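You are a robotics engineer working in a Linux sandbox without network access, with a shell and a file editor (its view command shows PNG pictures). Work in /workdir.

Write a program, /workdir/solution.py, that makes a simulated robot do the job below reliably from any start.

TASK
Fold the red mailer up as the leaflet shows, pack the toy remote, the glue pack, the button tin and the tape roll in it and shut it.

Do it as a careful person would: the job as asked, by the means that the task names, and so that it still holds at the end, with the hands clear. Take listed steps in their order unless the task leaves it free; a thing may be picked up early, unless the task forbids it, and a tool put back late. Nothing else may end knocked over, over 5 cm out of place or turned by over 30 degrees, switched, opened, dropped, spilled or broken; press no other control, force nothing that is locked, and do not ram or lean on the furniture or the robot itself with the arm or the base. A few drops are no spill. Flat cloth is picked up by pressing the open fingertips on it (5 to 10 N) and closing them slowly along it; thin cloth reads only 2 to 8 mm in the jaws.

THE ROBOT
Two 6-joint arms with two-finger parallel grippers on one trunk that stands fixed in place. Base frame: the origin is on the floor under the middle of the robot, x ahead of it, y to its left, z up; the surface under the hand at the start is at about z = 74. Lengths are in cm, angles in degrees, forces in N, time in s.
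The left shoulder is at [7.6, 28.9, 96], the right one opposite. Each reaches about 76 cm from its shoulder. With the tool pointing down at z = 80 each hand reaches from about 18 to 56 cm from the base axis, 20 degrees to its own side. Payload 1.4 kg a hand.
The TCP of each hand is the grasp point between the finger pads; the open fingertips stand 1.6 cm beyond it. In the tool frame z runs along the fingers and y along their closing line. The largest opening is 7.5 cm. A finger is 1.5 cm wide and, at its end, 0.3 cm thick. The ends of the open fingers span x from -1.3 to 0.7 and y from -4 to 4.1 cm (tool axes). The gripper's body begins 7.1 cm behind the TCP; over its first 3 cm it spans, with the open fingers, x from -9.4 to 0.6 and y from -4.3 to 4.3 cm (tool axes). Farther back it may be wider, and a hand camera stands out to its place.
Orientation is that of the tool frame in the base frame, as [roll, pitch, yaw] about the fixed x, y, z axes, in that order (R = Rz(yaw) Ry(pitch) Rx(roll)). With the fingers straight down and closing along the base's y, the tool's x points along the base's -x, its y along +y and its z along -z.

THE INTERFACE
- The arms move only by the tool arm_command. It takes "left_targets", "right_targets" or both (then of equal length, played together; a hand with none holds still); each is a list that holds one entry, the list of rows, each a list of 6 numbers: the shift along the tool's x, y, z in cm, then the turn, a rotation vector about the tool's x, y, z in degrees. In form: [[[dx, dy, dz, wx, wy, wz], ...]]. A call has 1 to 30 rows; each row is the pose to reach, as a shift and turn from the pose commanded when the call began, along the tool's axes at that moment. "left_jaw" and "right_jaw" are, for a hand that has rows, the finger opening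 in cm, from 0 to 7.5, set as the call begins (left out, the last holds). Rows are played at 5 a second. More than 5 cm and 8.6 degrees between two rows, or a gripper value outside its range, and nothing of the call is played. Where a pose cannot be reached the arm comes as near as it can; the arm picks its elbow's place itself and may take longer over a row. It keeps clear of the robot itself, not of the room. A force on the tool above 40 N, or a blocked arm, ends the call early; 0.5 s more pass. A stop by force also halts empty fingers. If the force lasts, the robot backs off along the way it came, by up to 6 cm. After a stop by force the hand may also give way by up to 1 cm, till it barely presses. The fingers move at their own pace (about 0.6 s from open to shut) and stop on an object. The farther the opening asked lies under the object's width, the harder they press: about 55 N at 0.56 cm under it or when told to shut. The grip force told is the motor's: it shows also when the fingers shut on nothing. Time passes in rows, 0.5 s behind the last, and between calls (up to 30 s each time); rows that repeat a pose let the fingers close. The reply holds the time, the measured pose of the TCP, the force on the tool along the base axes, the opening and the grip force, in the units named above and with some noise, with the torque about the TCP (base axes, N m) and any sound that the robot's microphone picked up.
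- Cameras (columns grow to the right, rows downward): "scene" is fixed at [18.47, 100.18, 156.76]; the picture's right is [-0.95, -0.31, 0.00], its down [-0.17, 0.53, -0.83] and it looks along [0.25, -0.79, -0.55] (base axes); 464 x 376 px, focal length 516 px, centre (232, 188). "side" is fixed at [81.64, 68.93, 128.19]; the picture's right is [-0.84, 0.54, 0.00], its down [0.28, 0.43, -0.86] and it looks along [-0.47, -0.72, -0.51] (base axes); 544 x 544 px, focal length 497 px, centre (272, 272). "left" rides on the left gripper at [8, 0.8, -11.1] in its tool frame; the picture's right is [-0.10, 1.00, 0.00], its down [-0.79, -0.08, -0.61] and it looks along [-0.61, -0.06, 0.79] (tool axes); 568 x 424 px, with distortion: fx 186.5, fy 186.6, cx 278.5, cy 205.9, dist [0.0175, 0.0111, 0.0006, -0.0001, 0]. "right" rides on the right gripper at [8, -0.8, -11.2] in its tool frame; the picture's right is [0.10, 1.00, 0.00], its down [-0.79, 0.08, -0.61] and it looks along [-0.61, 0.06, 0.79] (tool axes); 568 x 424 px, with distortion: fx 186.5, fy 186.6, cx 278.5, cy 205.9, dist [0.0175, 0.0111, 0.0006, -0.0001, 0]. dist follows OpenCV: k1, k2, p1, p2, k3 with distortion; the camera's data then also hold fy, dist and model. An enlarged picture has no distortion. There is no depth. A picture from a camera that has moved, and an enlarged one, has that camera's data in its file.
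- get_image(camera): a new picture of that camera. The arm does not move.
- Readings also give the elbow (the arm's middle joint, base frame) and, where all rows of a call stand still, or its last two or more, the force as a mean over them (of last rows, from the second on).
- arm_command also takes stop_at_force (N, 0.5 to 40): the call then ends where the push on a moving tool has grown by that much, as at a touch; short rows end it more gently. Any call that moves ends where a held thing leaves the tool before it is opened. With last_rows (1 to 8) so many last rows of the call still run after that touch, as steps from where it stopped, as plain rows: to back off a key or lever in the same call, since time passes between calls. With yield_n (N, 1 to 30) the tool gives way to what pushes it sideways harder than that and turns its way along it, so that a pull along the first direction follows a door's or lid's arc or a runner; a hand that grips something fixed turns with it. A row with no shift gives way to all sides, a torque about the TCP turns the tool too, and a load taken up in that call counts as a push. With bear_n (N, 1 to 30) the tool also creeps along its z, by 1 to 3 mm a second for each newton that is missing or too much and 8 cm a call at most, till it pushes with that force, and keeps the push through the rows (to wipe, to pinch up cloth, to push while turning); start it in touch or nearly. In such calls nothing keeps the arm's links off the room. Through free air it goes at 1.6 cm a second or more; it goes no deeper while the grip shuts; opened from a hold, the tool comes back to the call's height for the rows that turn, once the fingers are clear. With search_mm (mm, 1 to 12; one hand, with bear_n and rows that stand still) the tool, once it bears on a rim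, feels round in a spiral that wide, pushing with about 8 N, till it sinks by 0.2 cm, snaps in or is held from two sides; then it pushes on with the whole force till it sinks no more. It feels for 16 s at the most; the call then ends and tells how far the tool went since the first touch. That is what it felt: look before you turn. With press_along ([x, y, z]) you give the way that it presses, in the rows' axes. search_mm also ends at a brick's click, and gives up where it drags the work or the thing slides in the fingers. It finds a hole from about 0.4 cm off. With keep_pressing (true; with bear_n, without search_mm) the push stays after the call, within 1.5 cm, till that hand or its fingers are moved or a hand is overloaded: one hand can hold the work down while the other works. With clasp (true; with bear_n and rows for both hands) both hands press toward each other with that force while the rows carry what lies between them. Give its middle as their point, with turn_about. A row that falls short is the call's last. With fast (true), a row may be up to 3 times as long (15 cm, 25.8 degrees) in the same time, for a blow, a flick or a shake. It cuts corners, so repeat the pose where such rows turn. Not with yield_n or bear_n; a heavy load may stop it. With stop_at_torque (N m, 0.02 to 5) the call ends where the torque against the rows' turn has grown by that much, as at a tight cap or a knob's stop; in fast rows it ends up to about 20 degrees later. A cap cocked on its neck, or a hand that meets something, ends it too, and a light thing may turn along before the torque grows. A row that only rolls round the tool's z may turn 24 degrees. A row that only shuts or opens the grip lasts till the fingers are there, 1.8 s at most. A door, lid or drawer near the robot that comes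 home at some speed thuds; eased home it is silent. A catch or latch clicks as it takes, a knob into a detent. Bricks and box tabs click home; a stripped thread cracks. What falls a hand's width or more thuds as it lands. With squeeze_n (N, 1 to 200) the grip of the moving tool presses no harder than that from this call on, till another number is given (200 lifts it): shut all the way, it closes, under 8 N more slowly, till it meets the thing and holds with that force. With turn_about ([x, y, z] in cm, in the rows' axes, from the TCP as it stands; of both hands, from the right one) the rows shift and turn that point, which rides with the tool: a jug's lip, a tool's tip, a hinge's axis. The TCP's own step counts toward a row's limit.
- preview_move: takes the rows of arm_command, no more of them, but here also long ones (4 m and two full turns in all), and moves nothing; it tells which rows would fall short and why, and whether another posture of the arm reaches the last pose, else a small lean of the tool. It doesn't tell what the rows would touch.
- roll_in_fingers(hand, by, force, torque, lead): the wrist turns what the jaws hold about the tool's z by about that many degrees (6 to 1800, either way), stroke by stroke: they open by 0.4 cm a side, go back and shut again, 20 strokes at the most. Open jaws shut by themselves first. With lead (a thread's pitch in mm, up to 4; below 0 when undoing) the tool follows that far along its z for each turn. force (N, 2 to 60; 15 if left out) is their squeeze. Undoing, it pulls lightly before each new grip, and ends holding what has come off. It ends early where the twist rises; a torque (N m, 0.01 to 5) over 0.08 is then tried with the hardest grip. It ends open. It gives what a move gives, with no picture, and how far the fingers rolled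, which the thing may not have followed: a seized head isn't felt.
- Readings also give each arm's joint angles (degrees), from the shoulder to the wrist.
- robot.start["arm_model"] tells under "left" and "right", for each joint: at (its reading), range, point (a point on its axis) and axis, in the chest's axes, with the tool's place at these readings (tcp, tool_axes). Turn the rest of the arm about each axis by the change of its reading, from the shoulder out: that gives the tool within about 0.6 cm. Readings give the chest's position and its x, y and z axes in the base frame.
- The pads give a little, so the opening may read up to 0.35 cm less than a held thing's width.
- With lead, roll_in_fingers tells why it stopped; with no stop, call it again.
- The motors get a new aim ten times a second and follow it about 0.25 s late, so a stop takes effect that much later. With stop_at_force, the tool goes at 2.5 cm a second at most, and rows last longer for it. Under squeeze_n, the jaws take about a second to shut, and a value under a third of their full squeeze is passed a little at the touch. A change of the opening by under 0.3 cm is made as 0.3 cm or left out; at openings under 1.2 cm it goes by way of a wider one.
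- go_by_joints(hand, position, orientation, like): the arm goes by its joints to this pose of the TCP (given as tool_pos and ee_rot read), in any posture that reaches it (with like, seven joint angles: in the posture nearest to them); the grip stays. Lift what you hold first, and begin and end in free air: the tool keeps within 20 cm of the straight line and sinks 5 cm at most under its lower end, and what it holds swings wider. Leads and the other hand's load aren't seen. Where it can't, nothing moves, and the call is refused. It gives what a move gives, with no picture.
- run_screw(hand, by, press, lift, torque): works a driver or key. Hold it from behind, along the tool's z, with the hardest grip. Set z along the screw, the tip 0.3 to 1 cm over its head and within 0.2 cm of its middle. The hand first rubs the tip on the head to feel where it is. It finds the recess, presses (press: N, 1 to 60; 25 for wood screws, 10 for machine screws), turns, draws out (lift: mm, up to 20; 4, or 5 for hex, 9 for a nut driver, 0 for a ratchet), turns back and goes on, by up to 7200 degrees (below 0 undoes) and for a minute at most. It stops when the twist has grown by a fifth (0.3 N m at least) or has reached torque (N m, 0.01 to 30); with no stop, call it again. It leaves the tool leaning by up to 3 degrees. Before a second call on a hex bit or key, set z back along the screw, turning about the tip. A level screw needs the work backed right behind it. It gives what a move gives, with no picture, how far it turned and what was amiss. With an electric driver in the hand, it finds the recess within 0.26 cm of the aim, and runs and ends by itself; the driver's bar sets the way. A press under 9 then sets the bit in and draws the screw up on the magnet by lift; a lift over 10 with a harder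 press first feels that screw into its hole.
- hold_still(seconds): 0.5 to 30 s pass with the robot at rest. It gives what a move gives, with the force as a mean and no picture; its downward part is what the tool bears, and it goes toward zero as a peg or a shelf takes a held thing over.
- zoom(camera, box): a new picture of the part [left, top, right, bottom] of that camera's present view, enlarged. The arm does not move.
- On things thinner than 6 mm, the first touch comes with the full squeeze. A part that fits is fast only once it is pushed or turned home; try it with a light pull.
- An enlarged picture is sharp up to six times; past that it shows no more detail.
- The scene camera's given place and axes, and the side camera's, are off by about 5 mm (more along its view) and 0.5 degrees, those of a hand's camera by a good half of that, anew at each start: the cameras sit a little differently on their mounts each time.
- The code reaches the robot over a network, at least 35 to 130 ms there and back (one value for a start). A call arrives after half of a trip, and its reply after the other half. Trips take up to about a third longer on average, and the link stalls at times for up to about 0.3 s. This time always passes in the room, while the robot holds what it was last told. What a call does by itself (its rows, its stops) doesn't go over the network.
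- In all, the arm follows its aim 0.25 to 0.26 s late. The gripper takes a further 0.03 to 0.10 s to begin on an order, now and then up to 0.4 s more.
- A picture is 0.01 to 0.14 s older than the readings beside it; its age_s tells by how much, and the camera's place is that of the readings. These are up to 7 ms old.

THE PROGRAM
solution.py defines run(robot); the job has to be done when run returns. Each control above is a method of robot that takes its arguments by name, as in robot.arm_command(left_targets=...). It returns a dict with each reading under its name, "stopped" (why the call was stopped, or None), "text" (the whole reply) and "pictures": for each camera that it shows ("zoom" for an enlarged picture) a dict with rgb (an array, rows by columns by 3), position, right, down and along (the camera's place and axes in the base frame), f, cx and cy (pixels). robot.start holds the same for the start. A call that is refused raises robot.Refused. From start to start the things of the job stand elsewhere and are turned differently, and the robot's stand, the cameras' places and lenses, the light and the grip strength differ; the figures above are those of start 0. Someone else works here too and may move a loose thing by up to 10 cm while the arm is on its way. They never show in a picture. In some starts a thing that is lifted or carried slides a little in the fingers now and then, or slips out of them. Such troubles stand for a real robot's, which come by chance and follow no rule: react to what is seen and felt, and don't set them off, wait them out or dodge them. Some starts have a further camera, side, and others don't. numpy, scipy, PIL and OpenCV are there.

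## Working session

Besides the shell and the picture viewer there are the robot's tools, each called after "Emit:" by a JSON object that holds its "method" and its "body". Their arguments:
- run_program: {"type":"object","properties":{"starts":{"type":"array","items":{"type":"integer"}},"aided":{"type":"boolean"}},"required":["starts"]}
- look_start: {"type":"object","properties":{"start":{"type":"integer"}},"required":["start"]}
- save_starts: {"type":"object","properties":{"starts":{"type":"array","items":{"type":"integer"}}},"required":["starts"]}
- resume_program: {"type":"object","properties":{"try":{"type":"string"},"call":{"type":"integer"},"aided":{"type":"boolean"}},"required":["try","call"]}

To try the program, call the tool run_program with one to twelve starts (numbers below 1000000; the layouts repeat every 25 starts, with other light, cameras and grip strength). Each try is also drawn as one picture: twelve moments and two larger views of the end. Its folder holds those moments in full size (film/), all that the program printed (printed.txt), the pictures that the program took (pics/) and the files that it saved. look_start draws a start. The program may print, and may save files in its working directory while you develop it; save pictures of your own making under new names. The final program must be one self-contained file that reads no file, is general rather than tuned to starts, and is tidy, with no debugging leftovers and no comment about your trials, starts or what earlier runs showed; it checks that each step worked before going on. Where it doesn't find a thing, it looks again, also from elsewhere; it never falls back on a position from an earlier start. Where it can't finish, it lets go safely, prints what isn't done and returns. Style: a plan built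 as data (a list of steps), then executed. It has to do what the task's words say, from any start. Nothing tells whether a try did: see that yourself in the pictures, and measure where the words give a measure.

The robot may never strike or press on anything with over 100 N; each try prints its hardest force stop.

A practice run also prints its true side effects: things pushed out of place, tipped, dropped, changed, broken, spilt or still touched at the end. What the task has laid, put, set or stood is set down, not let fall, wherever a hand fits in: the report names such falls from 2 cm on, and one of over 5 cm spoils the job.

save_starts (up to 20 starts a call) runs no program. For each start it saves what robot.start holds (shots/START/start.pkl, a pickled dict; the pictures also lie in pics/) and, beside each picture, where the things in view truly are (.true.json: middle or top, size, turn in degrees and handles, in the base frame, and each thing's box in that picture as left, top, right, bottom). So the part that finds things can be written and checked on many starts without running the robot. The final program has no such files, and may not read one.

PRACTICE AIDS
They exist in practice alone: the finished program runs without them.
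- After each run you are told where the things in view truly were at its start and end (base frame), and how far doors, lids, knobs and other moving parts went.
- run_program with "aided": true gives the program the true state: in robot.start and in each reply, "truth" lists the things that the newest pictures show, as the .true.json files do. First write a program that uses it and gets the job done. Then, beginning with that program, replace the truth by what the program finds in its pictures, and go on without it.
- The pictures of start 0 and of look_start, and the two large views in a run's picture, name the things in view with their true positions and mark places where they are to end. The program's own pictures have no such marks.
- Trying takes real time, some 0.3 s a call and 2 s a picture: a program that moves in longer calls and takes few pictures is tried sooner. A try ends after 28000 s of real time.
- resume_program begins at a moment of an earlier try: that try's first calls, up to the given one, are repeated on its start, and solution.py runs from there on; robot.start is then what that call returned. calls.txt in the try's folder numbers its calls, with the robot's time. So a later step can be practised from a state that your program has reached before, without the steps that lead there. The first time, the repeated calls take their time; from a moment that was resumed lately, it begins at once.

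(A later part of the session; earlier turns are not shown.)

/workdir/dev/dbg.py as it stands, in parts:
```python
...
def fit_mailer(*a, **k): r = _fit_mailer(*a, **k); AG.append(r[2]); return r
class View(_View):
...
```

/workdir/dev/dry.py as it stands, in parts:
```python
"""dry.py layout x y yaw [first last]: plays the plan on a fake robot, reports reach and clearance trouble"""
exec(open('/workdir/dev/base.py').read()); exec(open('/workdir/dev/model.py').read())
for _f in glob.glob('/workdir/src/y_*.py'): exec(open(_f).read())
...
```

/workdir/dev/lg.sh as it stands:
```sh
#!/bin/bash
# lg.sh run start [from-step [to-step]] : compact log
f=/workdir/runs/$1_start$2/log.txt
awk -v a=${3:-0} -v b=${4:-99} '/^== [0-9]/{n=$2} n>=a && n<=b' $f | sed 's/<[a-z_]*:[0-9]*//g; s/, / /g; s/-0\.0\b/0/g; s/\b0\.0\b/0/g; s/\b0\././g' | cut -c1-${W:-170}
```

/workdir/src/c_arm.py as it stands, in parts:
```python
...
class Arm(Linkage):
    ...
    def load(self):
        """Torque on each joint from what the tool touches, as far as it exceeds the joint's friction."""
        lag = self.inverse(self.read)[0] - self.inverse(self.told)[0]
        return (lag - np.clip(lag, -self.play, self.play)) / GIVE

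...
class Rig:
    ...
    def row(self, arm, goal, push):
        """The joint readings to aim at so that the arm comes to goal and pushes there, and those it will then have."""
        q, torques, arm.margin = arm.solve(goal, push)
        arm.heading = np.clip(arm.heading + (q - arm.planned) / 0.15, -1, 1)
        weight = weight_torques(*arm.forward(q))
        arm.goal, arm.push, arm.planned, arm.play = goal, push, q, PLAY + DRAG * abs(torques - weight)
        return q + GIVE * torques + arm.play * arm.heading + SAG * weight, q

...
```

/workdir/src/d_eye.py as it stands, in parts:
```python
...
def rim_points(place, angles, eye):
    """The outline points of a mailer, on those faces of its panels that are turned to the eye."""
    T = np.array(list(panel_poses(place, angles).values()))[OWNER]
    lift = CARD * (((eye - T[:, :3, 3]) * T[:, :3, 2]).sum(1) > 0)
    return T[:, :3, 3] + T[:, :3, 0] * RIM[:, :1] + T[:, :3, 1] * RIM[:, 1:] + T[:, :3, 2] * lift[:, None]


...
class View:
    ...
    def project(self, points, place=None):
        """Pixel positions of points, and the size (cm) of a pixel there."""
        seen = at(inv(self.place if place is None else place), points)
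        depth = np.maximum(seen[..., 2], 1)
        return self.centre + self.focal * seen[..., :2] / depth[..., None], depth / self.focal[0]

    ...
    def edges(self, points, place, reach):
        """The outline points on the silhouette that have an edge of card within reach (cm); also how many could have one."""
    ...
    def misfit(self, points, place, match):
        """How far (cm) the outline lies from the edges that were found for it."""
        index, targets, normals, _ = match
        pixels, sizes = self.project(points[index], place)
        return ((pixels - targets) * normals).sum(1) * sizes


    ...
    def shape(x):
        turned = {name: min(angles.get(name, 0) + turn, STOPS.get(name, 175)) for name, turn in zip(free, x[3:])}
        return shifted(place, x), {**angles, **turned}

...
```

```bash
cd /workdir; for r in 08[4-9] 09[0-2]; do for d in runs/${r}_start*; do echo "--- $d"; grep -E "stroke|close_side|click|grip" $d/log.txt | grep -v "stops so far" | sed 's/<[a-z_]*:[0-9]*//g; s/, / /g; s/front=[0-9]* back=[0-9]*//; s/[LR][FB]E=[0-9]* //g; s/d([^)]*)//; s/|l e.*w0.2[0-9] F.*//' | cut -c1-120 | head -24; done; done | head -150
```

```text
--- runs/084_start3
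--- runs/085_start3
--- runs/086_start3
--- runs/087_start3
--- runs/088_start0
--- runs/089_start7
  [259 close_side:13]  LO=9 RO=12  |r e[0.2 -0.0 -0.0] w0.00 
  [261 close_side:14]  LO=9 RO=90 RI=4  |r e[-0.5 0.0 0.1] w0.00 F[-0.7 -0.2 0.2] 
  [263 close_side:16]  LO=9 RO=90 RT=12 RI=9  |r e[0.6 -0.3 -0.1] w2.96 F[-2.6 0.5 -1.0]
  [266 close_side:17]  LO=9 RO=90 RT=94 RI=52  |r e[-0.5 -0.7 -0.5] w3.03 F[1.4 0.1 -2.4]
  [268 close_side:24]  LO=9 RO=90 RT=96 RI=64  |r e[-0.1 -0.5 -0.3] w3.03 F[2.0 0.8 -2.8]
  [270 close_side:27]  LO=9 RO=89 RT=95 RI=67  |r e[-0.6 0.0 0.0] w2.41 |l e[0.1 -0.7 -0.5] w0.31 F[-0.7 0.1 -10.1]
  [272 close_side:27]  LO=9 RO=89 RT=87 RI=78  |r e[-0.4 0.0 0.1] w2.11 |l e[0.0 -0.8 -0.6] w0.31 F[-0.7 -0.0 -9.9]
  [274 close_side:27]  LO=9 RO=89 RT=87 RI=78  |r e[-0.4 0.0 0.1] w2.07 
  [276 close_side:27]  LO=9 RO=89 RT=85 RI=81  |r e[-0.4 -0.0 0.0] w2.01 
  [278 close_side:27]  LO=9 RO=90 RT=70 RI=110  |r e[0.1 0.0 0.0] w0.92 
  [280 close_side:32]  LO=9 RO=90 RT=71 RI=109  |r e[-0.3 1.2 0.6] w0.95 F[-0.1 -0.8 -2.1]
  [282 close_side:33]  LO=9 RO=90 RT=72 RI=107  |r e[-0.3 0.4 0.3] w3.03
  [284 close_side:27]  LO=9 RO=90 RT=73 RI=107  |r e[-0.1 -0.4 -0.1] w0.99 |l e[-0.3 -0.8 -0.7] w0.31 F[-0.3 0.2 -10.0]
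  [286 close_side:33]  LO=9 RO=90 RT=74 RI=105  |r e[0.1 -0.1 -0.1] w2.99
  [287 close_side:36]  |r e[-0.1 0.2 0.1] w2.99
  [288 close_side:37]  |r e[0.0 -0.1 0.0] w0.00
  !! call 289 close_side:38 heard: click click
  [290 close_side:38]  LO=9 RO=90 RT=80 RI=99  |r e[-0.3 0.2 0.5] w0.00 F[-0.3 1.5 -13.6]
  [291 close_side:39]  |r e[-0.1 0.2 0.1] w0.00
  [292 close_side:40]  |r e[-0.0 0.1 -0.1] w0.00
  <295 locate close_side:44 t=376> (40.8 0.7 -85) ag 0.79  LO=9  | err lid+2 tuck-2
  [313 close_side:13]  LO=9  
  [315 close_side:14]  LO=88 LT=10 LI=4  
  [317 close_side:16]  LO=90 LT=17 LI=9  |l e[-0.3 0.0 0.0] w2.99 F[2.3 -0.3 -0.4]
--- runs/090_start7
  [259 roll_strip:8]  LO=9 RO=12  |r e[0.2 -0.1 0.1] w0.00 
  [261 roll_strip:10]  LO=9 RO=90 RI=4  |r e[-0.5 0.1 0.1] w0.00 F[-0.9 -0.1 -0.1] 
  [263 roll_strip:12]  LO=9 RO=90 RT=12 RI=8  |r e[0.6 -0.2 -0.1] w2.96 F[-2.5 0.7 -1.2]
  [266 roll_strip:13]  LO=9 RO=90 RT=94 RI=53  |r e[-0.4 -0.7 -0.5] w3.03 F[1.7 0.3 -2.4]
  [268 roll_strip:20]  LO=9 RO=90 RT=96 RI=64  |r e[-0.1 -0.5 -0.3] w3.03 F[1.9 1.0 -3.2]
  [270 close_side:9]  LO=9 RO=89 RT=92 RI=71  |r e[-0.6 -0.1 -0.0] w2.31 
  [272 close_side:12]  LO=9 RO=90 RT=69 RI=111  |r e[-0.0 0.1 0.1] w0.85
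  [274 close_side:14]  LO=9 RO=90 RT=70 RI=110  |r e[-0.1 0.0 0.6] w0.85
  [276 close_side:16]  LO=9 RO=89 RT=71 RI=94  |r e[-0.2 0.3 0.1] w3.03
  [278 close_side:9]  LO=9 RO=90 RT=70 RI=106  |r e[-0.2 0.3 0.2] w1.22 
  [280 close_side:12]  LO=9 RO=90 RT=68 RI=112  |r e[-0.1 0.2 0.2] w0.85
  [282 close_side:14]  LO=9 RO=90 RT=68 RI=112  |r e[-0.1 0.2 0.7] w0.85
  [284 close_side:16]  LO=9 RO=89 RT=69 RI=94  |r e[-0.4 0.3 0.3] w3.03
  [286 close_side:9]  LO=9 RO=90 RT=70 RI=104  |r e[-0.3 0.3 0.1] w1.29 
  [288 close_side:12]  LO=9 RO=90 RT=69 RI=111  |r e[-0.1 0.2 0.1] w0.85
  [290 close_side:14]  LO=9 RO=90 RT=69 RI=111  |r e[-0.1 0.2 0.6] w0.85
  [292 close_side:16]  LO=9 RO=89 RT=69 RI=96  |r e[-0.2 0.3 0.2] w3.06
  [294 close_side:9]  LO=9 RO=90 RT=69 RI=111  |r e[-0.2 0.3 0.3] w0.85 
  [296 close_side:14]  LO=9 RO=90 RT=70 RI=111  |r e[-0.2 -0.0 -0.4] w0.95
  [298 close_side:16]  LO=9 RO=89 RT=68 RI=96  |r e[-0.5 -0.0 0.1] w2.96
  [299 close_side:19]  |r e[0.1 0.3 0.1] w2.96
  [300 close_side:22]  |r e[-0.0 0.0 0.1] w0.00
  [302 close_side:23]  LO=9 RO=56 RT=52 RI=65  |r e[-0.5 0.2 0.6] w0.00 F[-0.1 3.8 -14.3]
  [303 close_side:24]  |r e[-0.4 -0.2 -0.1] w0.00
--- runs/091_start7
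   >> rolled w 3.03 ff 0.3 tip [ 9.82 -0.94  1.84] {'front': 81.5 'back': 88.2 'right outer': 89.2 'right top': 96.4 'ri
   >> hard w 0.85 ff 53.5 tip [10.43 -0.63  1.98] {'front': 81.5 'back': 88.2 'right outer': 90.0 'right top': 68.8 'rig
   >> j0.7 w 0.88 ff 13.9 tip [10.46 -0.61  2.02] {'front': 81.5 'back': 88.2 'right outer': 90.0 'right top': 68.8 'rig
   >> hard w 0.85 ff 53.9 tip [10.46 -0.61  2.05] {'front': 81.5 'back': 88.2 'right outer': 90.0 'right top': 68.8 'rig
   >> j0.9 w 0.95 ff 2.5 tip [10.47 -0.35  2.3 ] {'front': 81.5 'back': 88.2 'right outer': 89.9 'right top': 70.9 'righ
   >> drag w 0.95 ff 3.3 tip [10.15 -1.5   0.75] {'front': 81.5 'back': 88.2 'right outer': 89.7 'right top': 78.4 'righ
   >> undrag w 0.95 ff 2.5 tip [10.47 -1.44  0.94] {'front': 81.5 'back': 88.2 'right outer': 89.7 'right top': 78.4 'ri
   >> open w 1.97 ff 0.2 tip [10.4  -0.24  2.19] {'front': 81.5 'back': 88.2 'right outer': 89.6 'right top': 78.0 'righ
--- runs/092_start7
  [259 roll_strip:8]  LO=9 RO=12  |r e[0.2 -0.0 -0.0] w0.00 
  [261 roll_strip:10]  LO=9 RO=90 RT=4 RI=4  |r e[-0.5 0.1 0.1] w0.00 F[-0.7 -0.0 -0.1] 
  [263 roll_strip:12]  LO=9 RO=90 RT=12 RI=9  |r e[0.6 -0.3 -0.1] w2.96 F[-2.7 0.7 -1.3]
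  [266 roll_strip:13]  LO=9 RO=90 RT=93 RI=54  |r e[-0.4 -0.7 -0.5] w3.03 F[1.5 0.1 -2.3]
  [268 roll_strip:20]  LO=9 RO=90 RT=96 RI=65  |r e[-0.1 -0.5 -0.3] w3.03 F[1.8 1.0 -3.2]
  [270 stroke_side:6]  LO=9 RO=90 RT=69 RI=111  |r e[-0.0 -0.2 -0.5] w0.85 
  [272 stroke_side:9]  LO=9 RO=90 RT=71 RI=109  |r e[0.1 0.1 0.2] w0.88
  [274 stroke_side:10]  LO=9 RO=90 RT=72 RI=108  |r e[-0.0 0.0 1.3] w0.88
  [276 stroke_side:12]  LO=9 RO=90 RT=74 RI=105  |r e[0.1 -0.3 -0.3] w2.38
  [278 stroke_side:13]  LO=9 RO=90 RT=76 RI=105  |r e[0.1 0.1 0.1] w0.88
  [280 stroke_side:15]  LO=9 RO=90 RT=76 RI=103  |r e[-0.0 -0.0 0.1] w2.99
  [281 close_side:7]  |r e[0.0 0.0 0.0] w2.99
  [282 close_side:10]  |r e[-0.2 0.1 0.2] w0.00
  !! call 283 close_side:11 heard: click click
  [284 close_side:11]  LO=9 RT=85  |r e[-0.3 0.1 0.5] w0.00 F[-0.4 1.6 -14.8]
  [285 close_side:12]  |r e[-0.1 0.0 -0.1] w0.00
  [286 close_side:13]  |r e[-0.1 0.1 -0.0] w0.00
  <289 locate close_side:16 t=370> (40.4 0.5 -89) ag 0.81  LO=9 RI=95  | err lid+2
  [307 roll_strip:8]  LO=10 RI=95  
  [309 roll_strip:10]  LO=88 LI=4 RI=95  
  [311 roll_strip:12]  LO=90 LT=14 LI=9 RI=95  |l e[-0.5 0.1 0.1] w2.99 F[2.6 0.2 -1.1]
  [314 roll_strip:13]  LO=90 LT=99 LI=42 RI=95  |l e[0.6 -0.3 -0.3] w3.03 F[-1.6 -0.2 -2.4]
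  [316 roll_strip:20]  LO=90 LT=99 LI=59 RI=95  |l e[0.2 -0.3 -0.2] w3.03 F[-1.9 0.5 -3.1]
  [318 stroke_side:6]  LO=90 LT=74 LI=106 RI=95  
```

```bash
cd /workdir; W=200 bash dev/lg.sh 093 6 6 7 | grep -v "stops so far" | head -60; ls runs/093_start6 | grep '^s[12]' | tr '\n' ' '
```

```text
== 6 fold the left back ear in call 144 t 184
  [146 hold_wall:8] front=89 RFE=-4 d(.1 0 -0) |r e[0 .1 0] w0.26 F[.2 -.3 -7.9]
  [148 fold_back_ear:10] front=79 RFE=-4 d(.4 0 -0) up2.3/5 |l e[.1 -.4 -.2] w0.00 |r e[.2 -.1 -.2] w0.26
  [150 fold_back_ear:12] front=79 RFE=-4 d(.6 0 -0) up2.2/5 |l e[-.3 .2 0] w0.00 F[1.1 -.3 .1]
  [152 fold_back_ear:13] front=92 LBE=12 RFE=-4 RO=3 d(.6 -.1 -1) |r e[.3 -.1 0] w0.26 F[-.8 -.3 -10.4]
  [154 fold_back_ear:14] front=92 LBE=162 RFE=-4 RO=3 d(.6 -.1 -1) |l e[.3 .1 -.2] w0.00 F[.4 .1 -3.0]
  [156 fold_back_ear:15] front=92 LBE=87 RFE=-4 RO=3 d(.6 -.1 -1) |l e[.9 .1 .5] w0.00 F[-.7 0 .8]
  [157 fold_back_ear:16]  |l e[0 -.1 0] w0.00
  <160 locate fold_back_ear:18 t=203> (38.4 1.4 -92) ag .85 front=92 RFE=-4 RO=3 d(.2 0 -0) | err front-2
== 7 loosen the left side call 161 t 205
  [163 hold_wall:8] front=89 RFE=-4 RO=3 d(.2 0 -0) |r e[-.1 -.1 0] w0.26 F[.1 -.1 -7.9]
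  [165 loosen_strip:8] front=77 RFE=-3 d(.4 0 -0) up3.2/7 |l e[0 -.4 0] w0.00 |r e[0 0 -.1] w0.26
  [167 loosen_strip:9] front=77 RFE=-3 d(.5 0 -0) up3.2/7 |l e[-.1 -.1 -.1] w0.00
  [169 loosen_strip:10] front=90 LO=8 LT=4 LI=4 RFE=-3 d(.5 -.1 -1) |r e[.2 -.1 0] w0.26 F[-.2 .4 -11.8]
  [171 loosen_strip:11] front=90 LO=23 LT=19 LI=13 RFE=-3 d(.5 -.1 -1) |l e[-.2 .1 .4] w0.00 F[2.7 .2 -1.0]
  <174 locate loosen_strip:13 t=216> (38.4 1.4 -92) ag .44 front=90 LO=23 LT=19 RFE=-3 d(.5 -.1 -1) | err LO-5
FAILED 174 Failed('the mailer is not seen as expected') 
== recover call 175
  [177 let_go:7] front=90 LO=33 LT=17 LI=10 RFE=-3 d(.5 -.1 -1) |l e[-.1 .1 .1] w2.50
  [178 let_go:12]  |l e[-.1 .1 0] w2.50
  [180 let_go:7] front=85 LO=33 LT=6 RFE=-3 d(.7 -.9 -1) |r e[.4 -.3 -.1] w2.76
  [181 let_go:12]  |r e[0 .1 .1] w2.76
  [182 let_go:17]  |l e[0 0 -.1] w2.50
  [183 let_go:17]  |r e[0 -.1 0] w2.76
  <186 locate recover:6 t=232> (37.5 .5 -93) ag .80 front=85 LO=10 LT=6 RFE=-3 d(-.1 .1 0) | err front+84
== recovered call 186
== 7 loosen the left side call 187 t 234
  IK hold_wall:4 right margin -10 [ 13.  65.  61.  98.  33. -53.]
  IK hold_wall:4 right margin -24 [ 14.  75.  47. 112.  32. -63.]
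  IK hold_wall:4 right margin -43 [ 16.  90.  24. 131.  31. -74.]
  IK hold_wall:4 right margin -50 [ 18.  92.  24. 138.  31. -85.]
  IK hold_wall:4 right margin -48 [ 18.  95.  24. 136.  31. -85.]
  IK hold_wall:4 right margin -46 [ 18.  97.  24. 134.  31. -85.]
  IK hold_wall:4 right margin -45 [ 18.  97.  24. 133.  31. -85.]
  IK hold_wall:4 right margin -45 [ 18.  98.  24. 133.  31. -85.]
  !! call 188 hold_wall:4 stopped in row 22 (right hand): the arm was blocked (hand on something outside); the commanded pose is now the measured one
  [189 hold_wall:4] front=85 LO=10 LT=6 RFE=-3 d(-2.5 2.2 -6) |r e[0 0 0] w3.02
FAILED 189 Failed('an arm was stopped on its way') 
== recover call 190
  [191 let_go:7]  |l e[0 .1 0] w4.99
  IK let_go:7 right margin -1 [ 17.  87.  24.  86.  28. -74.]
  [193 let_go:7] front=84 LO=10 LT=6 RFE=-3 d(-2.7 2.5 -5) |r e[-.4 -.1 .6] w5.52
  IK let_go:12 right margin -5 [ 15.  86.  24.  89.  28. -76.]
  IK let_go:12 right margin -8 [ 14.  86.  24.  92.  29. -79.]
  IK let_go:12 right margin -12 [ 13.  85.  24.  95.  29. -81.]
  IK let_go:12 right margin -12 [ 13.  84.  24.  96.  29. -81.]
  IK let_go:12 right margin -13 [ 13.  82.  24.  98.  29. -81.]
  IK let_go:12 right margin -14 [ 13.  81.  24.  99.  29. -81.]
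  IK let_go:12 right margin -15 [ 13.  79.  24. 100.  29. -81.]
  IK let_go:12 right margin -16 [ 13.  78.  24. 102.  29. -81.]
  IK let_go:12 right margin -17 [ 13.  77.  24. 103.  29. -81.]
  IK let_go:12 right margin -17 [ 13.  77.  24. 103.  29. -81.]
  IK let_go:12 right margin -17 [ 13.  77.  24. 103.  29. -81.]
  [194 let_go:12]  |r e[-.9 3.9 -2.2] w5.52
  [195 let_go:17]  |l e[.1 0 .1] w4.99
  IK let_go:17 right margin -5 [ 12.  70.  33.  93.  31. -71.]
  [196 let_go:17]  |r e[0 0 -.5] w5.52
  <199 locate recover:6 t=250> (40.5 2.5 -98) ag .81 front=84 LO=11 LT=6 RFE=-3 d(-.1 .1 0) | err front+79
== recovered call 199
== 7 loosen the left side call 200 t 252
s101_scoop_front_18.jpg s103_scoop_front_19.jpg s105_scoop_front_28.jpg s107_scoop_front_29.jpg s109_stand_front_7.jpg s112_stand_front_9.jpg s114_stand_front_10.jpg s119_stand_front_14.jpg s121_stand_front_15.jpg s123_stand_front_16.jpg s126_hold_wall_8.jpg s132_fold_front_ear_12.jpg s134_fold_front_ear_13.jpg s137_fold_front_ear_14.jpg s139_fold_front_ear_16.jpg s146_hold_wall_8.jpg s148_fold_back_ear_10.jpg s150_fold_back_ear_12.jpg s152_fold_back_ear_13.jpg s154_fold_back_ear_14.jpg s156_fold_back_ear_15.jpg s163_hold_wall_8.jpg s165_loosen_strip_8.jpg s167_loosen_strip_9.jpg s169_loosen_strip_10.jpg s171_loosen_strip_11.jpg s175_failed.jpg s177_let_go_7.jpg s180_let_go_7.jpg s189_hold_wall_4.jpg s190_failed.jpg s193_let_go_7.jpg s202_hold_wall_4.jpg s203_failed.jpg s206_let_go_7.jpg s215_hold_wall_4.jpg s216_failed.jpg s219_let_go_7.jpg s223_end.jpg 
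```

```bash
cd /workdir; W=200 bash dev/lg.sh 093 10 11 14 | grep -v "stops so far" | head -70; ls runs/093_start10 | grep '^s[23]' | tr '\n' ' '
```

```text
== 11 loosen the right side call 210 t 261
  [212 hold_wall:8] front=88 LO=9 LT=2 d(-.1 -.1 -0) |l e[.1 -.1 -.2] w0.26 F[-.2 -.1 -7.5]
  [214 loosen_strip:8] front=76 LO=9 LT=2 d(-.2 -.1 -0) up3.3/7 |r e[.3 -.2 0] w0.00 |l e[0 -.1 -.1] w0.25
  [216 loosen_strip:9] front=76 LO=9 LT=2 d(-.3 -.2 1) up3.2/7 |r e[.1 0 0] w0.00
  [218 loosen_strip:10] front=90 LO=9 LT=2 RO=8 RT=4 RI=4 d(-.4 -.5 1) |l e[-.2 -.4 -.1] w0.25 F[0 .1 -11.2]
  [220 loosen_strip:11] front=90 LO=9 LT=2 RO=25 RT=16 RI=12 d(-.4 -.5 1) |r e[.2 .1 .4] w0.00 F[-2.9 .2 -1.3]
  <223 locate loosen_strip:13 t=272> (40.1 3.2 -90) ag .87 front=90 LO=9 LT=2 RO=25 RT=16 d(-.2 -.1 -0) | err front-2 RO-3
  [224 loosen_strip:15]  |r e[-.2 0 0] w0.00
  [225 loosen_strip:16]  |r e[-.1 .1 .1] w0.00
== 12 put the blank straight again call 226 t 279
  [228 hold_wall:8] front=88 LO=9 LT=2 RO=9 RT=4 d(-.2 -.1 -0) |l e[0 -.2 -.2] w0.25 F[-.5 0 -6.5]
  <231 locate recentre:3 t=280> (40.0 3.4 -90) ag .87 front=88 LO=9 LT=2 RO=9 RT=4 d(0 -.1 0) | err
  [233 recentre:8] front=90 LO=9 LT=2 RO=9 RT=4 d(-.3 -.6 0) |l e[-.2 -.4 -.2] w0.25 F[-.2 .2 -7.1]
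  <236 locate recentre:9 t=283> (40.7 3.2 -90) ag .80 front=90 LO=9 LT=2 RO=9 RT=4 d(0 -.1 0) | err
== 13 raise the back wall call 237 t 284
  [239 hold_wall:8] front=89 LO=9 LT=2 RO=9 RT=4 d(0 -.1 0) |l e[0 0 -.1] w0.25 F[-.2 -.4 -6.8]
  [241 take_back_ear:1] front=88 LO=9 LT=2 RO=9 RT=4 d(0 -.1 0) |r e[0 .1 .1] w3.00
  [243 take_back_ear:2] front=88 LO=9 LT=2 RO=9 RT=4 d(-.1 -.1 0) |r e[.1 0 -.1] w3.00
  [245 take_back_ear:3] front=89 LO=9 LT=2 RO=9 RT=4 d(0 -.1 0) |r e[-.2 .1 0] w0.22
  [247 turn_back:1] front=88 back=41 LO=9 LT=2 RO=9 RT=4 d(0 -.1 0) |r e[-.5 .3 .1] w0.22 F[.7 .4 -9.9]
  [249 release_wall:3] front=88 LO=9 LT=2 RO=9 RT=4 d(0 -.1 0) |l e[0 0 -.2] w0.25
  [250 release_wall:4]  |l e[0 0 0] w2.95
  <253 locate raise_back:11 t=301> (40.7 3.2 -90) ag .44 front=82 back=41 LO=9 LT=2 RO=9 RT=4 d(0 -.1 0) | err front+7
FAILED 253 Failed('the mailer is not seen as expected') 
== recover call 254
  [255 let_go:7]  |l e[-.1 0 .1] w5.45
  [257 let_go:7] front=82 back=18 LO=9 LT=2 RO=8 RT=4 d(-.1 -.3 -1) up1.6/18 |r e[.1 -.1 .1] w2.71
  [258 let_go:12]  |r e[0 .2 .2] w2.71
  [259 let_go:17]  |l e[0 0 0] w5.45
  [260 let_go:17]  |r e[.1 .2 0] w2.71
  <263 locate recover:6 t=310> (41.5 3.0 -89) ag .46 front=82 back=18 LO=9 LT=2 RO=8 RT=4 d(-.3 -1.2 -1) up1.6/18 | err back-11 front+80 lid-14 tuck+6
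== recovered call 263
== 13 raise the back wall call 264 t 312
  IK hold_wall:4 left margin -8 [  8.  62.  57.  96.  41. -52.]
  IK hold_wall:4 left margin -19 [  9.  71.  44. 107.  39. -60.]
  IK hold_wall:4 left margin -35 [ 11.  84.  24. 123.  38. -69.]
  IK hold_wall:4 left margin -41 [ 13.  86.  24. 129.  37. -77.]
  IK hold_wall:4 left margin -46 [ 15.  89.  24. 134.  37. -86.]
  IK hold_wall:4 left margin -44 [ 15.  91.  24. 132.  37. -86.]
  IK hold_wall:4 left margin -42 [ 15.  93.  24. 130.  37. -86.]
  IK hold_wall:4 left margin -42 [ 15.  93.  24. 130.  37. -86.]
  IK hold_wall:4 left margin -41 [ 15.  94.  24. 129.  37. -86.]
  [266 hold_wall:4] front=82 back=18 LBE=136 LO=9 LT=2 RO=8 RT=4 d(-2.4 2.8 -4) up1.6/18 |l e[4.2 9.6 -3.7] w2.89
  IK hold_wall:5 left margin -41 [ 15.  95.  24. 128.  37. -86.]
  IK hold_wall:5 left margin -43 [ 15.  96.  24. 127.  37. -86.]
  IK hold_wall:5 left margin -44 [ 15.  97.  24. 126.  37. -86.]
  IK hold_wall:5 left margin -45 [ 15.  97.  24. 126.  37. -86.]
  IK hold_wall:5 left margin -45 [ 15.  98.  24. 125.  37. -86.]
  [268 hold_wall:5] front=82 back=18 LBE=136 LO=9 LT=2 RO=8 RT=4 d(-2.4 2.8 -4) up1.6/18 |l e[4.2 9.3 0] w2.95
  IK hold_wall:6 left margin -45 [ 15.  98.  24. 125.  37. -86.]
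  [270 hold_wall:6] front=82 back=19 LO=8 LT=2 RO=8 RT=4 d(-2.3 1.7 -2) |l e[4.0 9.1 -.5] w0.00
FAILED 270 Failed('the left hand missed the front wall') 
== recover call 271
  IK let_go:7 left margin -43 [ 15.  96.  24. 121.  36. -86.]
  IK let_go:7 left margin -40 [ 15.  94.  24. 117.  36. -86.]
  IK let_go:7 left margin -35 [ 16.  92.  24. 112.  35. -86.]
  IK let_go:7 left margin -30 [ 16.  90.  24. 107.  35. -86.]
  IK let_go:7 left margin -24 [ 16.  89.  24. 102.  34. -86.]
  IK let_go:7 left margin -17 [ 16.  88.  24.  97.  34. -86.]
  IK let_go:7 left margin -9 [ 16.  87.  24.  91.  33. -86.]
  IK let_go:7 left margin -4 [ 16.  86.  24.  88.  33. -85.]
  IK let_go:7 left margin -2 [ 16.  86.  24.  86.  33. -85.]
  IK let_go:7 left margin -1 [ 16.  86.  24.  85.  33. -85.]
  [273 let_go:7] front=82 back=18 LO=9 LT=2 RO=8 RT=4 d(-1.9 2.9 -2) up1.6/18 |l e[.5 .1 1.2] w2.50
  IK let_go:12 left margin -4 [ 15.  85.  24.  88.  33. -87.]
  IK let_go:12 left margin -8 [ 13.  85.  24.  90.  34. -89.]
  IK let_go:12 left margin -12 [ 12.  84.  24.  93.  34. -91.]
  IK let_go:12 left margin -12 [ 12.  83.  24.  94.  34. -91.]
  IK let_go:12 left margin -13 [ 12.  81.  24.  95.  34. -91.]
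  IK let_go:12 left margin -14 [ 12.  80.  24.  97.  34. -91.]
s201_fold_back_ear_13.jpg s203_fold_back_ear_14.jpg s205_fold_back_ear_15.jpg s212_hold_wall_8.jpg s214_loosen_strip_8.jpg s216_loosen_strip_9.jpg s218_loosen_strip_10.jpg s220_loosen_strip_11.jpg s228_hold_wall_8.jpg s233_recentre_8.jpg s239_hold_wall_8.jpg s241_take_back_ear_1.jpg s243_take_back_ear_2.jpg s245_take_back_ear_3.jpg s247_turn_back_1.jpg s249_release_wall_3.jpg s254_failed.jpg s257_let_go_7.jpg s266_hold_wall_4.jpg s268_hold_wall_5.jpg s270_hold_wall_6.jpg s271_failed.jpg s273_let_go_7.jpg s292_end.jpg 
```

```bash
cd /workdir; cat dev/base.py; cat > dev/ov.py <<'EOF'
# ov.py out.png pkl... : views with the fitted (green) outline and matched edges
exec(open('/workdir/dev/base.py').read())
rows = []
for f in sys.argv[2:]:
    d = pickle.load(open(f, 'rb')); vs = d['views'][-3:]; V = [View(*v) for v in vs]; place, ang, loose, unk = d['before']
    P, A, ag = fit_mailer(V, place, ang, loose, unk, 0.5); print(f, 'ag %.2f' % ag, {k: (round(A.get(k, 0)), round(d['true'][1].get(k, 0))) for k in loose}); row = []
    for v in V:
        im = np.clip(v.colour, 0, 255).astype(np.uint8).copy(); pts = rim_points(P, A, v.place[:3, 3]); m = v.edges(pts, None, 0.3); px = v.project(pts)[0]
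        good = m[0][abs(v.misfit(pts, None, m)) < .25]; print('  ', v.camera, len(good), len(m[3]))
        for i in m[3]: cv2.circle(im, tuple(int(c) for c in px[i]), 1, (0, 255, 0) if i in good else (0, 0, 255), -1)
        c = np.zeros((424, 568, 3), np.uint8); c[:im.shape[0], :im.shape[1]] = im[:424, :568]; row.append(c)
    rows.append(np.hstack(row))
from PIL import Image
Image.fromarray(np.vstack(rows)).save(sys.argv[1])
EOF
python3 dev/ov.py /tmp/m.png runs/093_start6/v174.pkl runs/093_start10/v253.pkl runs/093_start6/v186.pkl
```

```text
import sys, pickle, json, glob, os
for _f in sorted(glob.glob('/workdir/src/[a-x]_*.py')): exec(compile(open(_f).read(), _f, 'exec'))
np.set_printoptions(precision=2, suppress=True, linewidth=200)
def shot(n):
    s = pickle.load(open(f'/workdir/shots/{n}/start.pkl', 'rb')); th = {}
    for f in glob.glob(f'/workdir/shots/{n}/pics/*.true.json'):
        for t in json.load(open(f))['things']: th[t['name']] = t
    s['truth'] = list(th.values()); return s
runs/093_start6/v174.pkl ag 0.50 {'front': (89, 90), 'left outer': (42, 23)}
   scene 80 198
   left 118 207
   right 32 70
runs/093_start10/v253.pkl ag 0.45 {'back': (45, 41), 'front': (91, 82), 'lid': (-3, 0), 'tuck': (-2, 0)}
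   scene 54 139
   left 75 226
   right 71 85
runs/093_start6/v186.pkl ag 0.80 {'front': (169, 85)}
   scene 179 227
   left 187 229
   right 176 211
```

View /tmp/m.png

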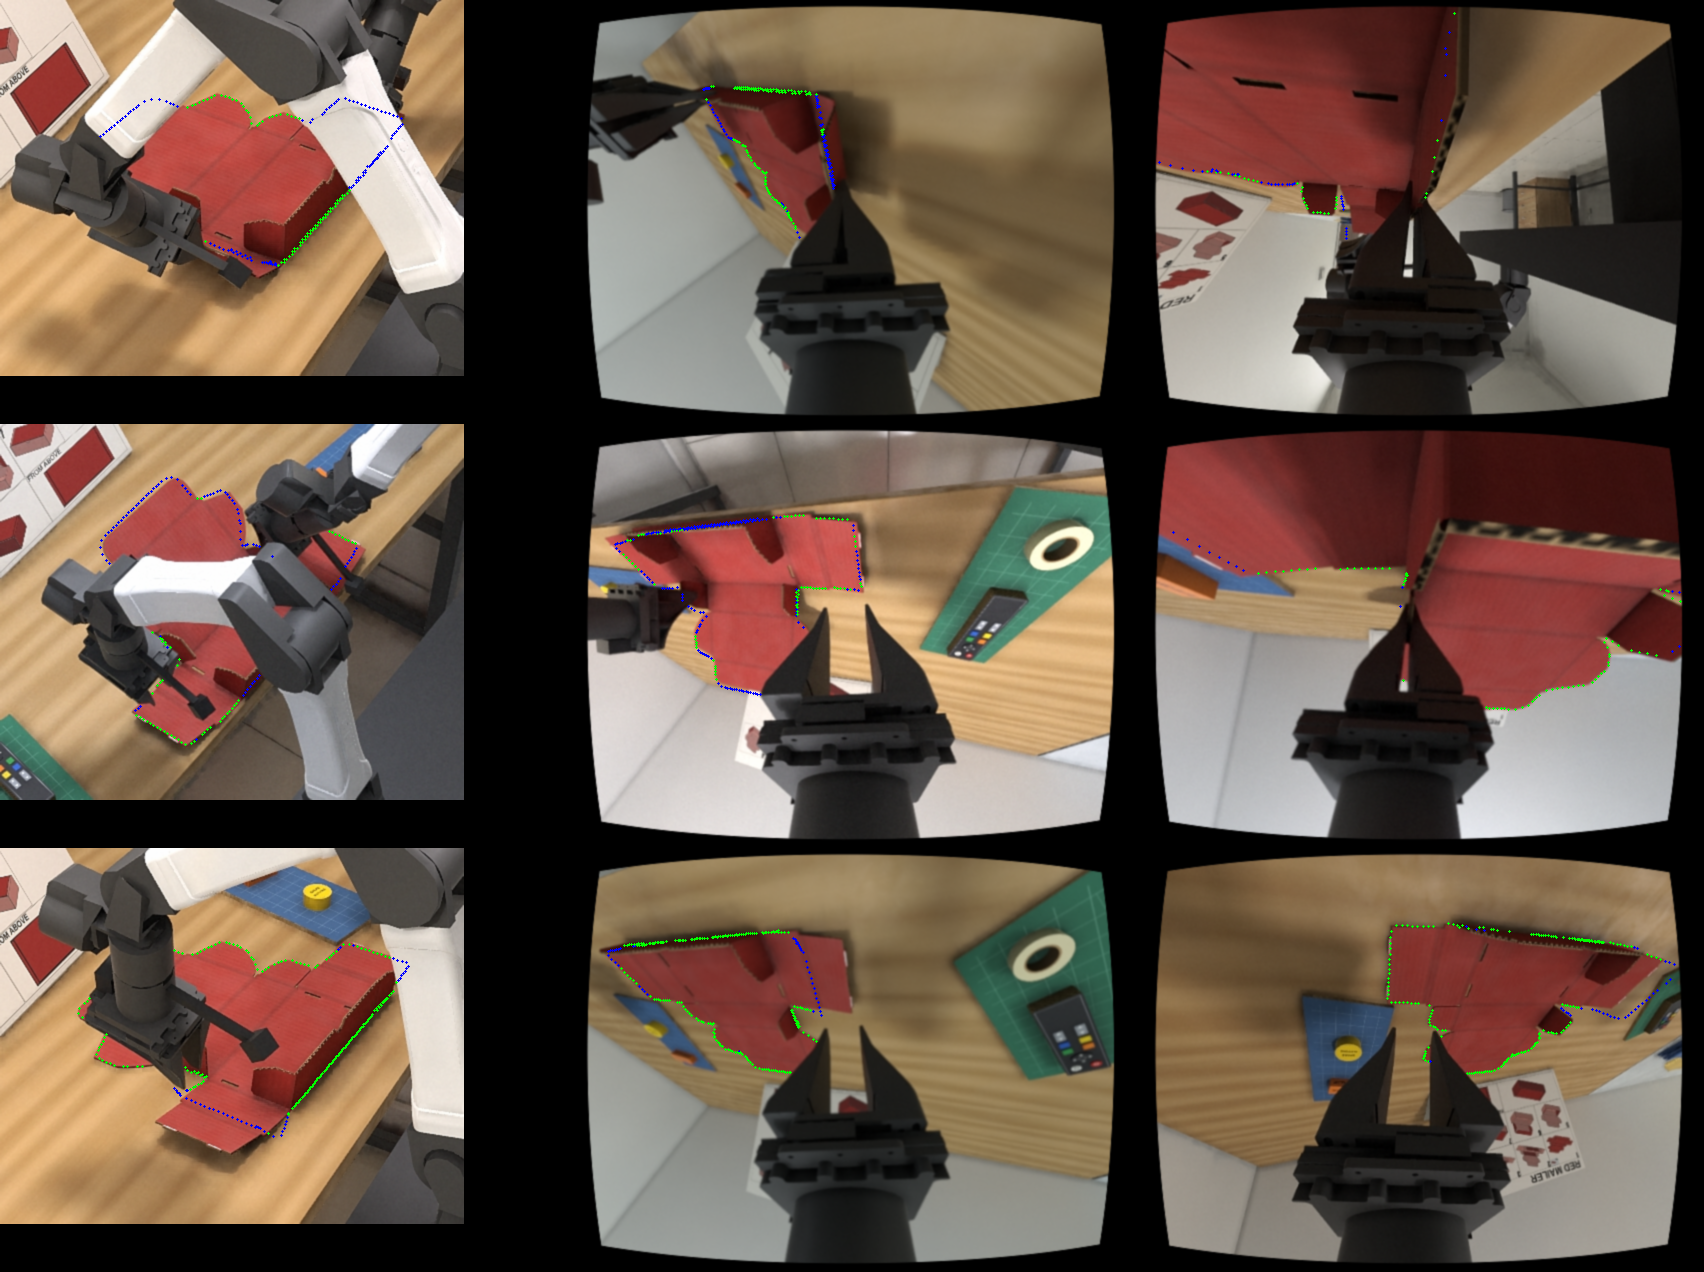

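```bash
cd /workdir; W=210 bash dev/lg.sh 093 5 22 25 | grep -v "stops so far" | sed 's/RT=86 RI=94 //' | head -75
```

```text
== 22 fold the left wing in call 508 t 619
  [510 hold_wall:4] d(.1 -.2 0) |r e[-.2 -.1 -.2] w3.00
  [512 hold_wall:5] d(.1 -.2 0) |r e[-.2 .2 .1] w3.00
  [514 hold_wall:6] d(.1 .1 0) |r e[-.2 .2 .1] w0.25
  [516 hold_wall:8] d(.1 .1 0) |r e[-.5 .1 .2] w0.25 F[1.2 -.3 -13.4]
  <519 locate fold_wing:16 t=628> (39.5 4.1 -88) ag .77 d(-.2 -.1 -1) | err lid+2
  [520 fold_wing:18]  |l e[-.1 0 -.2] w0.00
  [523 fold_wing:19] LW=110 d(.9 .2 -3) |l e[-2.1 .9 .3] w0.00 F[4.6 -.5 .5] |r e[-.3 0 .2] w0.25 F[.3 -3.1 -15.5]
  [526 fold_wing:23] LW=64 d(.8 .1 -3) |l e[-.1 0 0] w0.00 |r e[-.1 0 .1] w0.25 F[-.1 -.7 -15.3]
  [527 fold_wing:25]  |l e[.1 0 -.1] w0.00
  <530 locate fold_wing:16 t=652> (39.8 3.4 -91) ag .76 LW=64 d(.1 -.1 -0) | err tuck+4
  [531 fold_wing:18]  |l e[.1 -.1 -.3] w0.00
  [534 fold_wing:19] lid=-9 LW=87 d(.1 -.1 -0) |l e[1.6 .7 1.3] w0.00 F[-.1 1.2 -.3] |r e[-.7 .1 .2] w0.25 F[2.1 -2.8 -12.1]
  [537 fold_wing:23] lid=-9 LW=67 d(.1 -.1 -0) |l e[0 .2 .1] w0.00 |r e[-.5 0 .2] w0.25 F[1.4 -.4 -13.1]
  [538 fold_wing:25]  |l e[0 .2 -.1] w0.00
== 23 fold the right wing in call 539 t 677
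  [541 hold_wall:4] lid=-2 LW=67 d(.1 -.1 -0) |l e[.2 0 0] w3.00
  [543 hold_wall:5] lid=-2 LW=67 d(.1 -.1 -0) |l e[0 0 -.2] w3.00
  [545 hold_wall:6] lid=-2 LW=67 d(.1 0 -0) |l e[0 0 -.2] w0.25
  [547 release_wall:3] lid=-2 LW=67 d(.1 0 -0) |r e[-.5 -.1 .2] w0.25
  [548 release_wall:4]  |r e[-.1 .2 .1] w2.95
  [550 hold_wall:8] LW=67 d(0 0 -0) |l e[-.1 .1 0] w0.25 F[0 -.4 -14.0]
  <553 locate fold_wing:16 t=693> (39.9 3.3 -91) ag .92 LW=67 d(-.1 -.1 -0) | err tuck+2
  [554 fold_wing:18]  |r e[-.2 -.1 -.1] w0.00
  [557 fold_wing:19] lid=-8 LW=67 RW=172 d(-.1 -.1 -0) |r e[-.9 .2 .3] w0.00 F[.1 1.8 0] |l e[0 0 0] w0.25 F[1.2 -2.7 -16.4]
  [560 fold_wing:23] lid=-8 LW=68 RW=102 d(-.1 -.1 -0) |r e[.1 .1 -.3] w0.00 |l e[-.1 0 0] w0.25 F[.8 -.2 -15.4]
  [561 fold_wing:25]  |r e[0 .1 -.1] w0.00
== 24 crease the tuck flap call 562 t 718
  [564 hold_wall:8] lid=-2 LW=68 RW=102 d(-.1 -.1 -0) |l e[-.1 0 0] w0.25 F[.8 -.2 -15.4]
  <567 locate crease_tuck:14 t=719> (39.9 3.2 -91) ag .93 lid=-2 LW=68 RW=102 d(-.2 -.1 -0) | err tuck+2
  [569 crease_tuck:16] lid=-2 LW=68 RW=102 d(-.2 -.1 -0) |r e[-.1 .3 .1] w4.53
  [571 crease_tuck:17] lid=-2 LW=68 RW=102 d(-.2 -.1 -0) |r e[-.1 .1 -.1] w4.53
  [573 crease_tuck:18] lid=-2 LW=68 RW=102 d(-.2 -.1 -0) |r e[-.1 0 -.2] w0.20
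  [575 crease_tuck:20] back=83 lid=-32 tuck=116 LW=68 RW=102 d(-.2 -.1 1) |r e[.3 .2 .6] w0.20 F[-1.2 3.2 -2.3] |l e[-.1 0 0] w0.25 F[1.0 -2.0 -15.8]
  [578 crease_tuck:23] back=83 lid=-10 tuck=76 LW=68 RW=102 d(-.1 -.3 -1) |r e[.3 .3 -.1] w0.20 |l e[-.1 -.1 -.1] w0.25 F[1.5 .1 -11.7]
  [580 crease_tuck:24] lid=-12 tuck=76 LW=68 RW=102 d(-.1 -.3 -0) |r e[0 .1 .1] w4.00
  [582 release_wall:3] lid=-12 tuck=76 LW=68 RW=102 d(.1 -.3 -1) |l e[.1 -.3 -.1] w0.25
  [584 release_wall:4] lid=-12 tuck=76 LW=68 RT=85 RI=94 RW=102 d(.1 -.3 -1) |l e[0 0 0] w2.95
  <587 locate crease_tuck:27 t=756> (39.7 3.1 -91) ag .80 lid=-12 tuck=76 LW=68 RT=85 RI=94 RW=102 d(0 -.1 -1) | err tuck-6
== 25 shut the lid call 588 t 758
  [590 cage_tuck:13] lid=-12 tuck=68 LW=68 RT=85 RI=94 RW=102 d(0 -.1 -1) |r e[-.4 -.1 0] w3.40
  [592 cage_tuck:14] lid=17 tuck=96 LW=68 RT=85 RI=94 RW=102 d(0 -.1 -1) |r e[-.2 .2 .2] w3.40 F[-.1 1.0 -6.7]
  [594 cage_tuck:15] lid=18 tuck=116 LW=68 RT=85 RI=94 RW=102 d(0 -.1 -1) |r e[-.2 .4 .2] w3.45 F[-.5 2.1 -8.7]
  [596 cage_tuck:16] lid=18 tuck=116 LW=68 RT=85 RI=94 RW=102 d(0 -.1 -1) |r e[-.2 .4 .2] w3.40 F[-.4 1.6 -8.7]
   moved toy remote [43.1 4.6 75.2] -> [45.4 6.5 75.2] -95.0 0
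   moved glue pack [38.2 3.7 75.3] -> [40.3 6.0 75.3] 87.0 0
   moved button tin [38.0 -2.2 75.3] -> [39.7 .1 75.3] 153.0 0
   moved tape roll [37.3 10.5 75.2] -> [40.0 12.8 75.3] 66.0 0
  !! call 597 shut_lid:12 stopped in row 22 (right hand): the held thing left the tool; the commanded pose is now the measured one
  [599 shut_lid:12] lid=4 tuck=69 LW=68 RT=85 RI=94 RW=102 d(-2.2 2.1 -4) |r e[1.0 -.6 -1.7] w0.57 F[-.2 .3 -2.6]
   moved tape roll [40.0 12.8 75.3] -> [41.8 12.8 75.2] 71.0 0
  [601 shut_lid:14] lid=4 tuck=69 LW=68 RT=85 RI=94 RW=102 d(-2.2 2.6 -4) |r e[1.8 -1.5 -2.0] w3.80 F[.3 0 .2]
  [603 shut_lid:16] lid=4 tuck=69 LT=94 LW=68 RT=85 RI=94 RW=102 d(-2.2 2.9 -3) |r e[3.4 -3.0 -3.6] w5.00 F[-.4 -.7 -1.9]
  [606 shut_lid:18] lid=4 tuck=69 LT=94 LI=86 LW=68 RT=85 RI=94 RW=102 d(-2.4 3.1 -3) |r e[.1 -.1 0] w5.00
  <610 locate shut_lid:21 t=798> (43.0 5.4 -94) ag .90 lid=4 tuck=69 LT=94 LI=86 LW=68 RT=85 RI=94 RW=102 d(0 -.2 0) | err tuck+47
FAILED 610 Failed('the lid springs open') 
== recover call 611
  [612 let_go:7]  |l e[0 0 0] w5.45
  [613 let_go:7]  |r e[0 0 0] w7.50
  [614 let_go:17]  |l e[0 0 0] w5.45
  [615 let_go:17]  |r e[-.1 .3 0] w7.50
  <618 locate recover:6 t=805> (42.9 5.5 -93) ag .86 lid=4 tuck=69 LT=94 LI=86 LW=68 RT=85 RI=94 RW=102 d(0 -.1 -0) | err lid+2 tuck+47
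  [620 hold_wall:4] lid=4 tuck=69 LT=94 LI=86 LW=68 RT=85 RI=94 RW=102 d(0 -.1 -0) |l e[.2 -.1 .1] w2.95
  [622 hold_wall:5] lid=4 tuck=69 LT=94 LI=86 LW=68 RT=85 RI=94 RW=102 d(0 -.1 -0) |l e[-.1 0 .1] w2.95
  [624 hold_wall:6] lid=4 tuck=69 LT=94 LI=86 LW=68 RT=85 RI=94 RW=102 d(0 -.1 -0) |l e[0 -.1 0] w0.25
  [626 hold_wall:8] lid=4 tuck=69 LT=94 LI=86 LW=68 RT=85 RI=94 RW=102 d(0 -.1 -0) |l e[0 -.1 0] w0.25 F[.4 .2 -8.4]
  <629 locate recentre:3 t=814> (42.8 5.6 -94) ag .79 lid=4 tuck=69 LT=94 LI=86 LW=68 RT=85 RI=94 RW=102 d(.2 .1 -0) | err tuck+47
   moved toy remote [46.1 6.9 75.3] -> [42.4 5.9 75.2] -91.0 0
   moved glue pack [41.1 6.1 75.3] -> [37.3 5.0 75.3] 92.0 0
   moved button tin [40.5 .2 75.3] -> [37.0 -1.0 75.3] 156.0 0
   moved tape roll [42.2 13.0 75.3] -> [38.1 11.8 75.2] 75.0 0
  [631 recentre:8] lid=4 tuck=69 LT=94 LI=86 LW=68 RT=85 RI=94 RW=102 d(-.7 .5 1) |l e[-.2 .4 1.5] w0.23 F[4.4 2.2 -18.7]
  <634 locate recentre:9 t=819> (39.0 4.5 -91) ag .73 lid=4 tuck=69 LT=94 LI=86 LW=68 RT=85 RI=94 RW=102 d(.2 0 0) | err tuck+47
  [636 let_go:7] lid=4 tuck=69 LT=94 LI=86 LW=68 RT=85 RI=94 RW=102 d(.2 0 0) |l e[-.1 0 .3] w2.73
  [637 let_go:12]  |l e[-.1 0 .3] w2.73
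```

```bash
cd /workdir; W=170 bash dev/lg.sh 093 4 18 18 | grep -v "stops so far" | grep -vE "lookouts|let_go:1" | head -90
```

```text
== 18 pack the toy remote call 356 t 464
  <359 locate pack:2 t=464> (40.2 .6 -89) ag .85  d(0 -.1 -0) | err lid-3 tuck+7
  spot 365 <genexpr>:0 l q .81 [57.8 35.7 74.8] err [.1 .2 0] -2
  [366 pack:6]  |r e[.2 .1 -.1] w0.00
  [368 pick_up:8]  d(0 -.1 -0) |l e[.3 -.5 -1.4] w7.50
  spot 369 pick_up:9 l q .86 [58.1 35.6 74.8] err [.4 .1 0] -0
  [371 pick_up:12]  d(0 -.1 -0) |l e[0 .2 .6] w6.99
  [373 pick_up:13]  d(0 -.1 -0) |l e[0 -.3 -.6] w6.99
  [375 pick_up:14]  d(0 -.1 -0) |l e[.1 .1 -.1] w4.60
FAILED 375 Failed('the hand missed the toy remote') 
== recover call 376
  [378 let_go:7]  d(0 -.1 -0) |l e[0 .2 -.2] w7.11
  [380 let_go:7]  |r e[0 0 -.2] w2.51
  <385 locate recover:6 t=493> (40.0 .6 -89) ag .81  d(-.1 .1 0) | err lid-2 tuck+8
== recovered call 385
== 18 pack the toy remote call 386 t 495
  <389 locate pack:2 t=495> (40.1 .6 -89) ag .85  d(0 .1 0) | err lid-3 tuck+7
  spot 395 <genexpr>:0 l q .82 [58.0 35.4 74.8] err [.1 .1 0] 1
  [396 pack:6]  |r e[.3 0 -.2] w0.00
  [398 pick_up:8]  d(0 .1 0) |l e[.3 -.7 -1.5] w7.50
  spot 399 pick_up:9 l q .86 [58.3 35.3 74.8] err [.4 -.1 0] 0
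  [401 pick_up:12]  d(0 .1 0) |l e[0 .4 .3] w6.99
  [403 pick_up:13]  d(0 .1 0) |l e[.1 -.5 -.7] w6.99
  [405 pick_up:14]  d(0 .1 0) |l e[-.1 0 -.1] w4.62
FAILED 405 Failed('the hand missed the toy remote') 
== recover call 406
  [408 let_go:7]  d(0 .1 0) |l e[-.1 0 0] w7.11
  !! call 410 let_go:7 stopped in row 4 (left hand): the force on the tool passed its limit at 40 N (the readings are from after the stop); the commanded pose is now the 
  [410 let_go:7]  |r e[0 0 0] w2.51
  <415 locate recover:6 t=524> (40.0 .9 -89) ag .60  d(.3 .1 -0) | err lid-2 tuck+8
== recovered call 415
== 18 pack the toy remote call 416 t 526
  <419 locate pack:2 t=526> (40.1 .6 -89) ag .76  d(0 0 -0) | err lid-3 tuck+7
  spot 425 <genexpr>:0 l q .83 [58.3 35.3 74.8] err [.2 0 0] -1
  [426 pack:6]  |r e[0 0 0] w0.00
  [428 pick_up:8]  d(0 0 -0) |l e[.2 .7 .8] w7.50
  spot 429 pick_up:9 l q .86 [58.4 35.3 74.8] err [.4 0 0] -0
  [431 pick_up:12]  d(0 0 -0) |l e[.1 .8 1.6] w6.99
  [433 pick_up:13]  d(0 0 -0) |l e[-.1 .6 1.1] w6.99
  [435 pick_up:14]  d(0 0 -0) |l e[0 1.0 1.4] w4.50
  [437 carry:1]  d(0 0 -0) |l e[0 .7 .1] w0.00
FAILED 437 Failed('the toy remote slipped out of the fingers') 
== recover call 438
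  [440 let_go:7]  d(0 0 -0) |l e[.2 1.0 .5] w2.51
  [442 let_go:7]  |r e[0 -.1 0] w2.51
  <447 locate recover:6 t=561> (40.2 .7 -89) ag .91  d(.1 -.1 -0) | err lid-2 tuck+7
== recovered call 447
== 18 pack the toy remote call 448 t 563
  <451 locate pack:2 t=563> (40.3 .7 -89) ag .90  d(.1 -.1 -0) | err lid-2 tuck+7
  spot 457 <genexpr>:0 l q .83 [58.5 35.1 74.8] err [.3 .1 0] -2
  [458 pack:6]  |r e[-.1 .2 .1] w0.00
  [460 pick_up:8]  d(.1 -.1 -0) |l e[.2 .7 1.0] w7.50
  spot 461 pick_up:9 l q .86 [58.7 35.0 74.8] err [.4 0 0] -0
  [463 pick_up:12]  d(.1 -.1 -0) |l e[0 1.1 1.5] w6.99
  [465 pick_up:13]  d(.1 -.1 -0) |l e[-.2 .9 1.2] w6.99
  [467 pick_up:14]  d(.1 -.1 -0) |l e[-.1 .5 .9] w4.50
   moved toy remote [59.4 33.6 75.7] -> [35.0 26.1 79.3] 91.0 24
  [469 carry:1]  d(.1 -.1 -0) |l e[0 .4 .2] w3.91
   moved toy remote [34.8 26.1 79.2] -> [40.8 0 82.6] 90.0 25
  [470 carry:1]  |l e[-.1 .8 .3] w3.91
  inhand 471 q .69 shift [.2 -.1] guess err [.1 -.2 .9] -0 fit err [.1 -.5 .8] -0
   moved toy remote [40.7 .1 82.6] -> [43.9 0 75.9] 90.0 25
  [473 carry:1]  d(.2 .3 -0) |l e[.1 .9 .8] w3.91 F[.9 0 -4.2]
  [475 put_in:31]  d(.1 .5 -1) |l e[0 .9 0] w5.22
  [476 put_in:32]  |l e[.1 .6 .3] w5.22
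  [477 pack:9]  |l e[.2 .5 .3] w6.02
  spot 478 pack:10 l q .00  
  [479 pack:11]  |l e[-.1 .4 .4] w6.02
FAILED 479 Failed('the toy remote does not lie in its place') 
  [481 let_go:7]  |l e[0 .3 .4] w7.50
  [482 let_go:7]  |r e[-.1 0 0] w2.51
== end call 484
```

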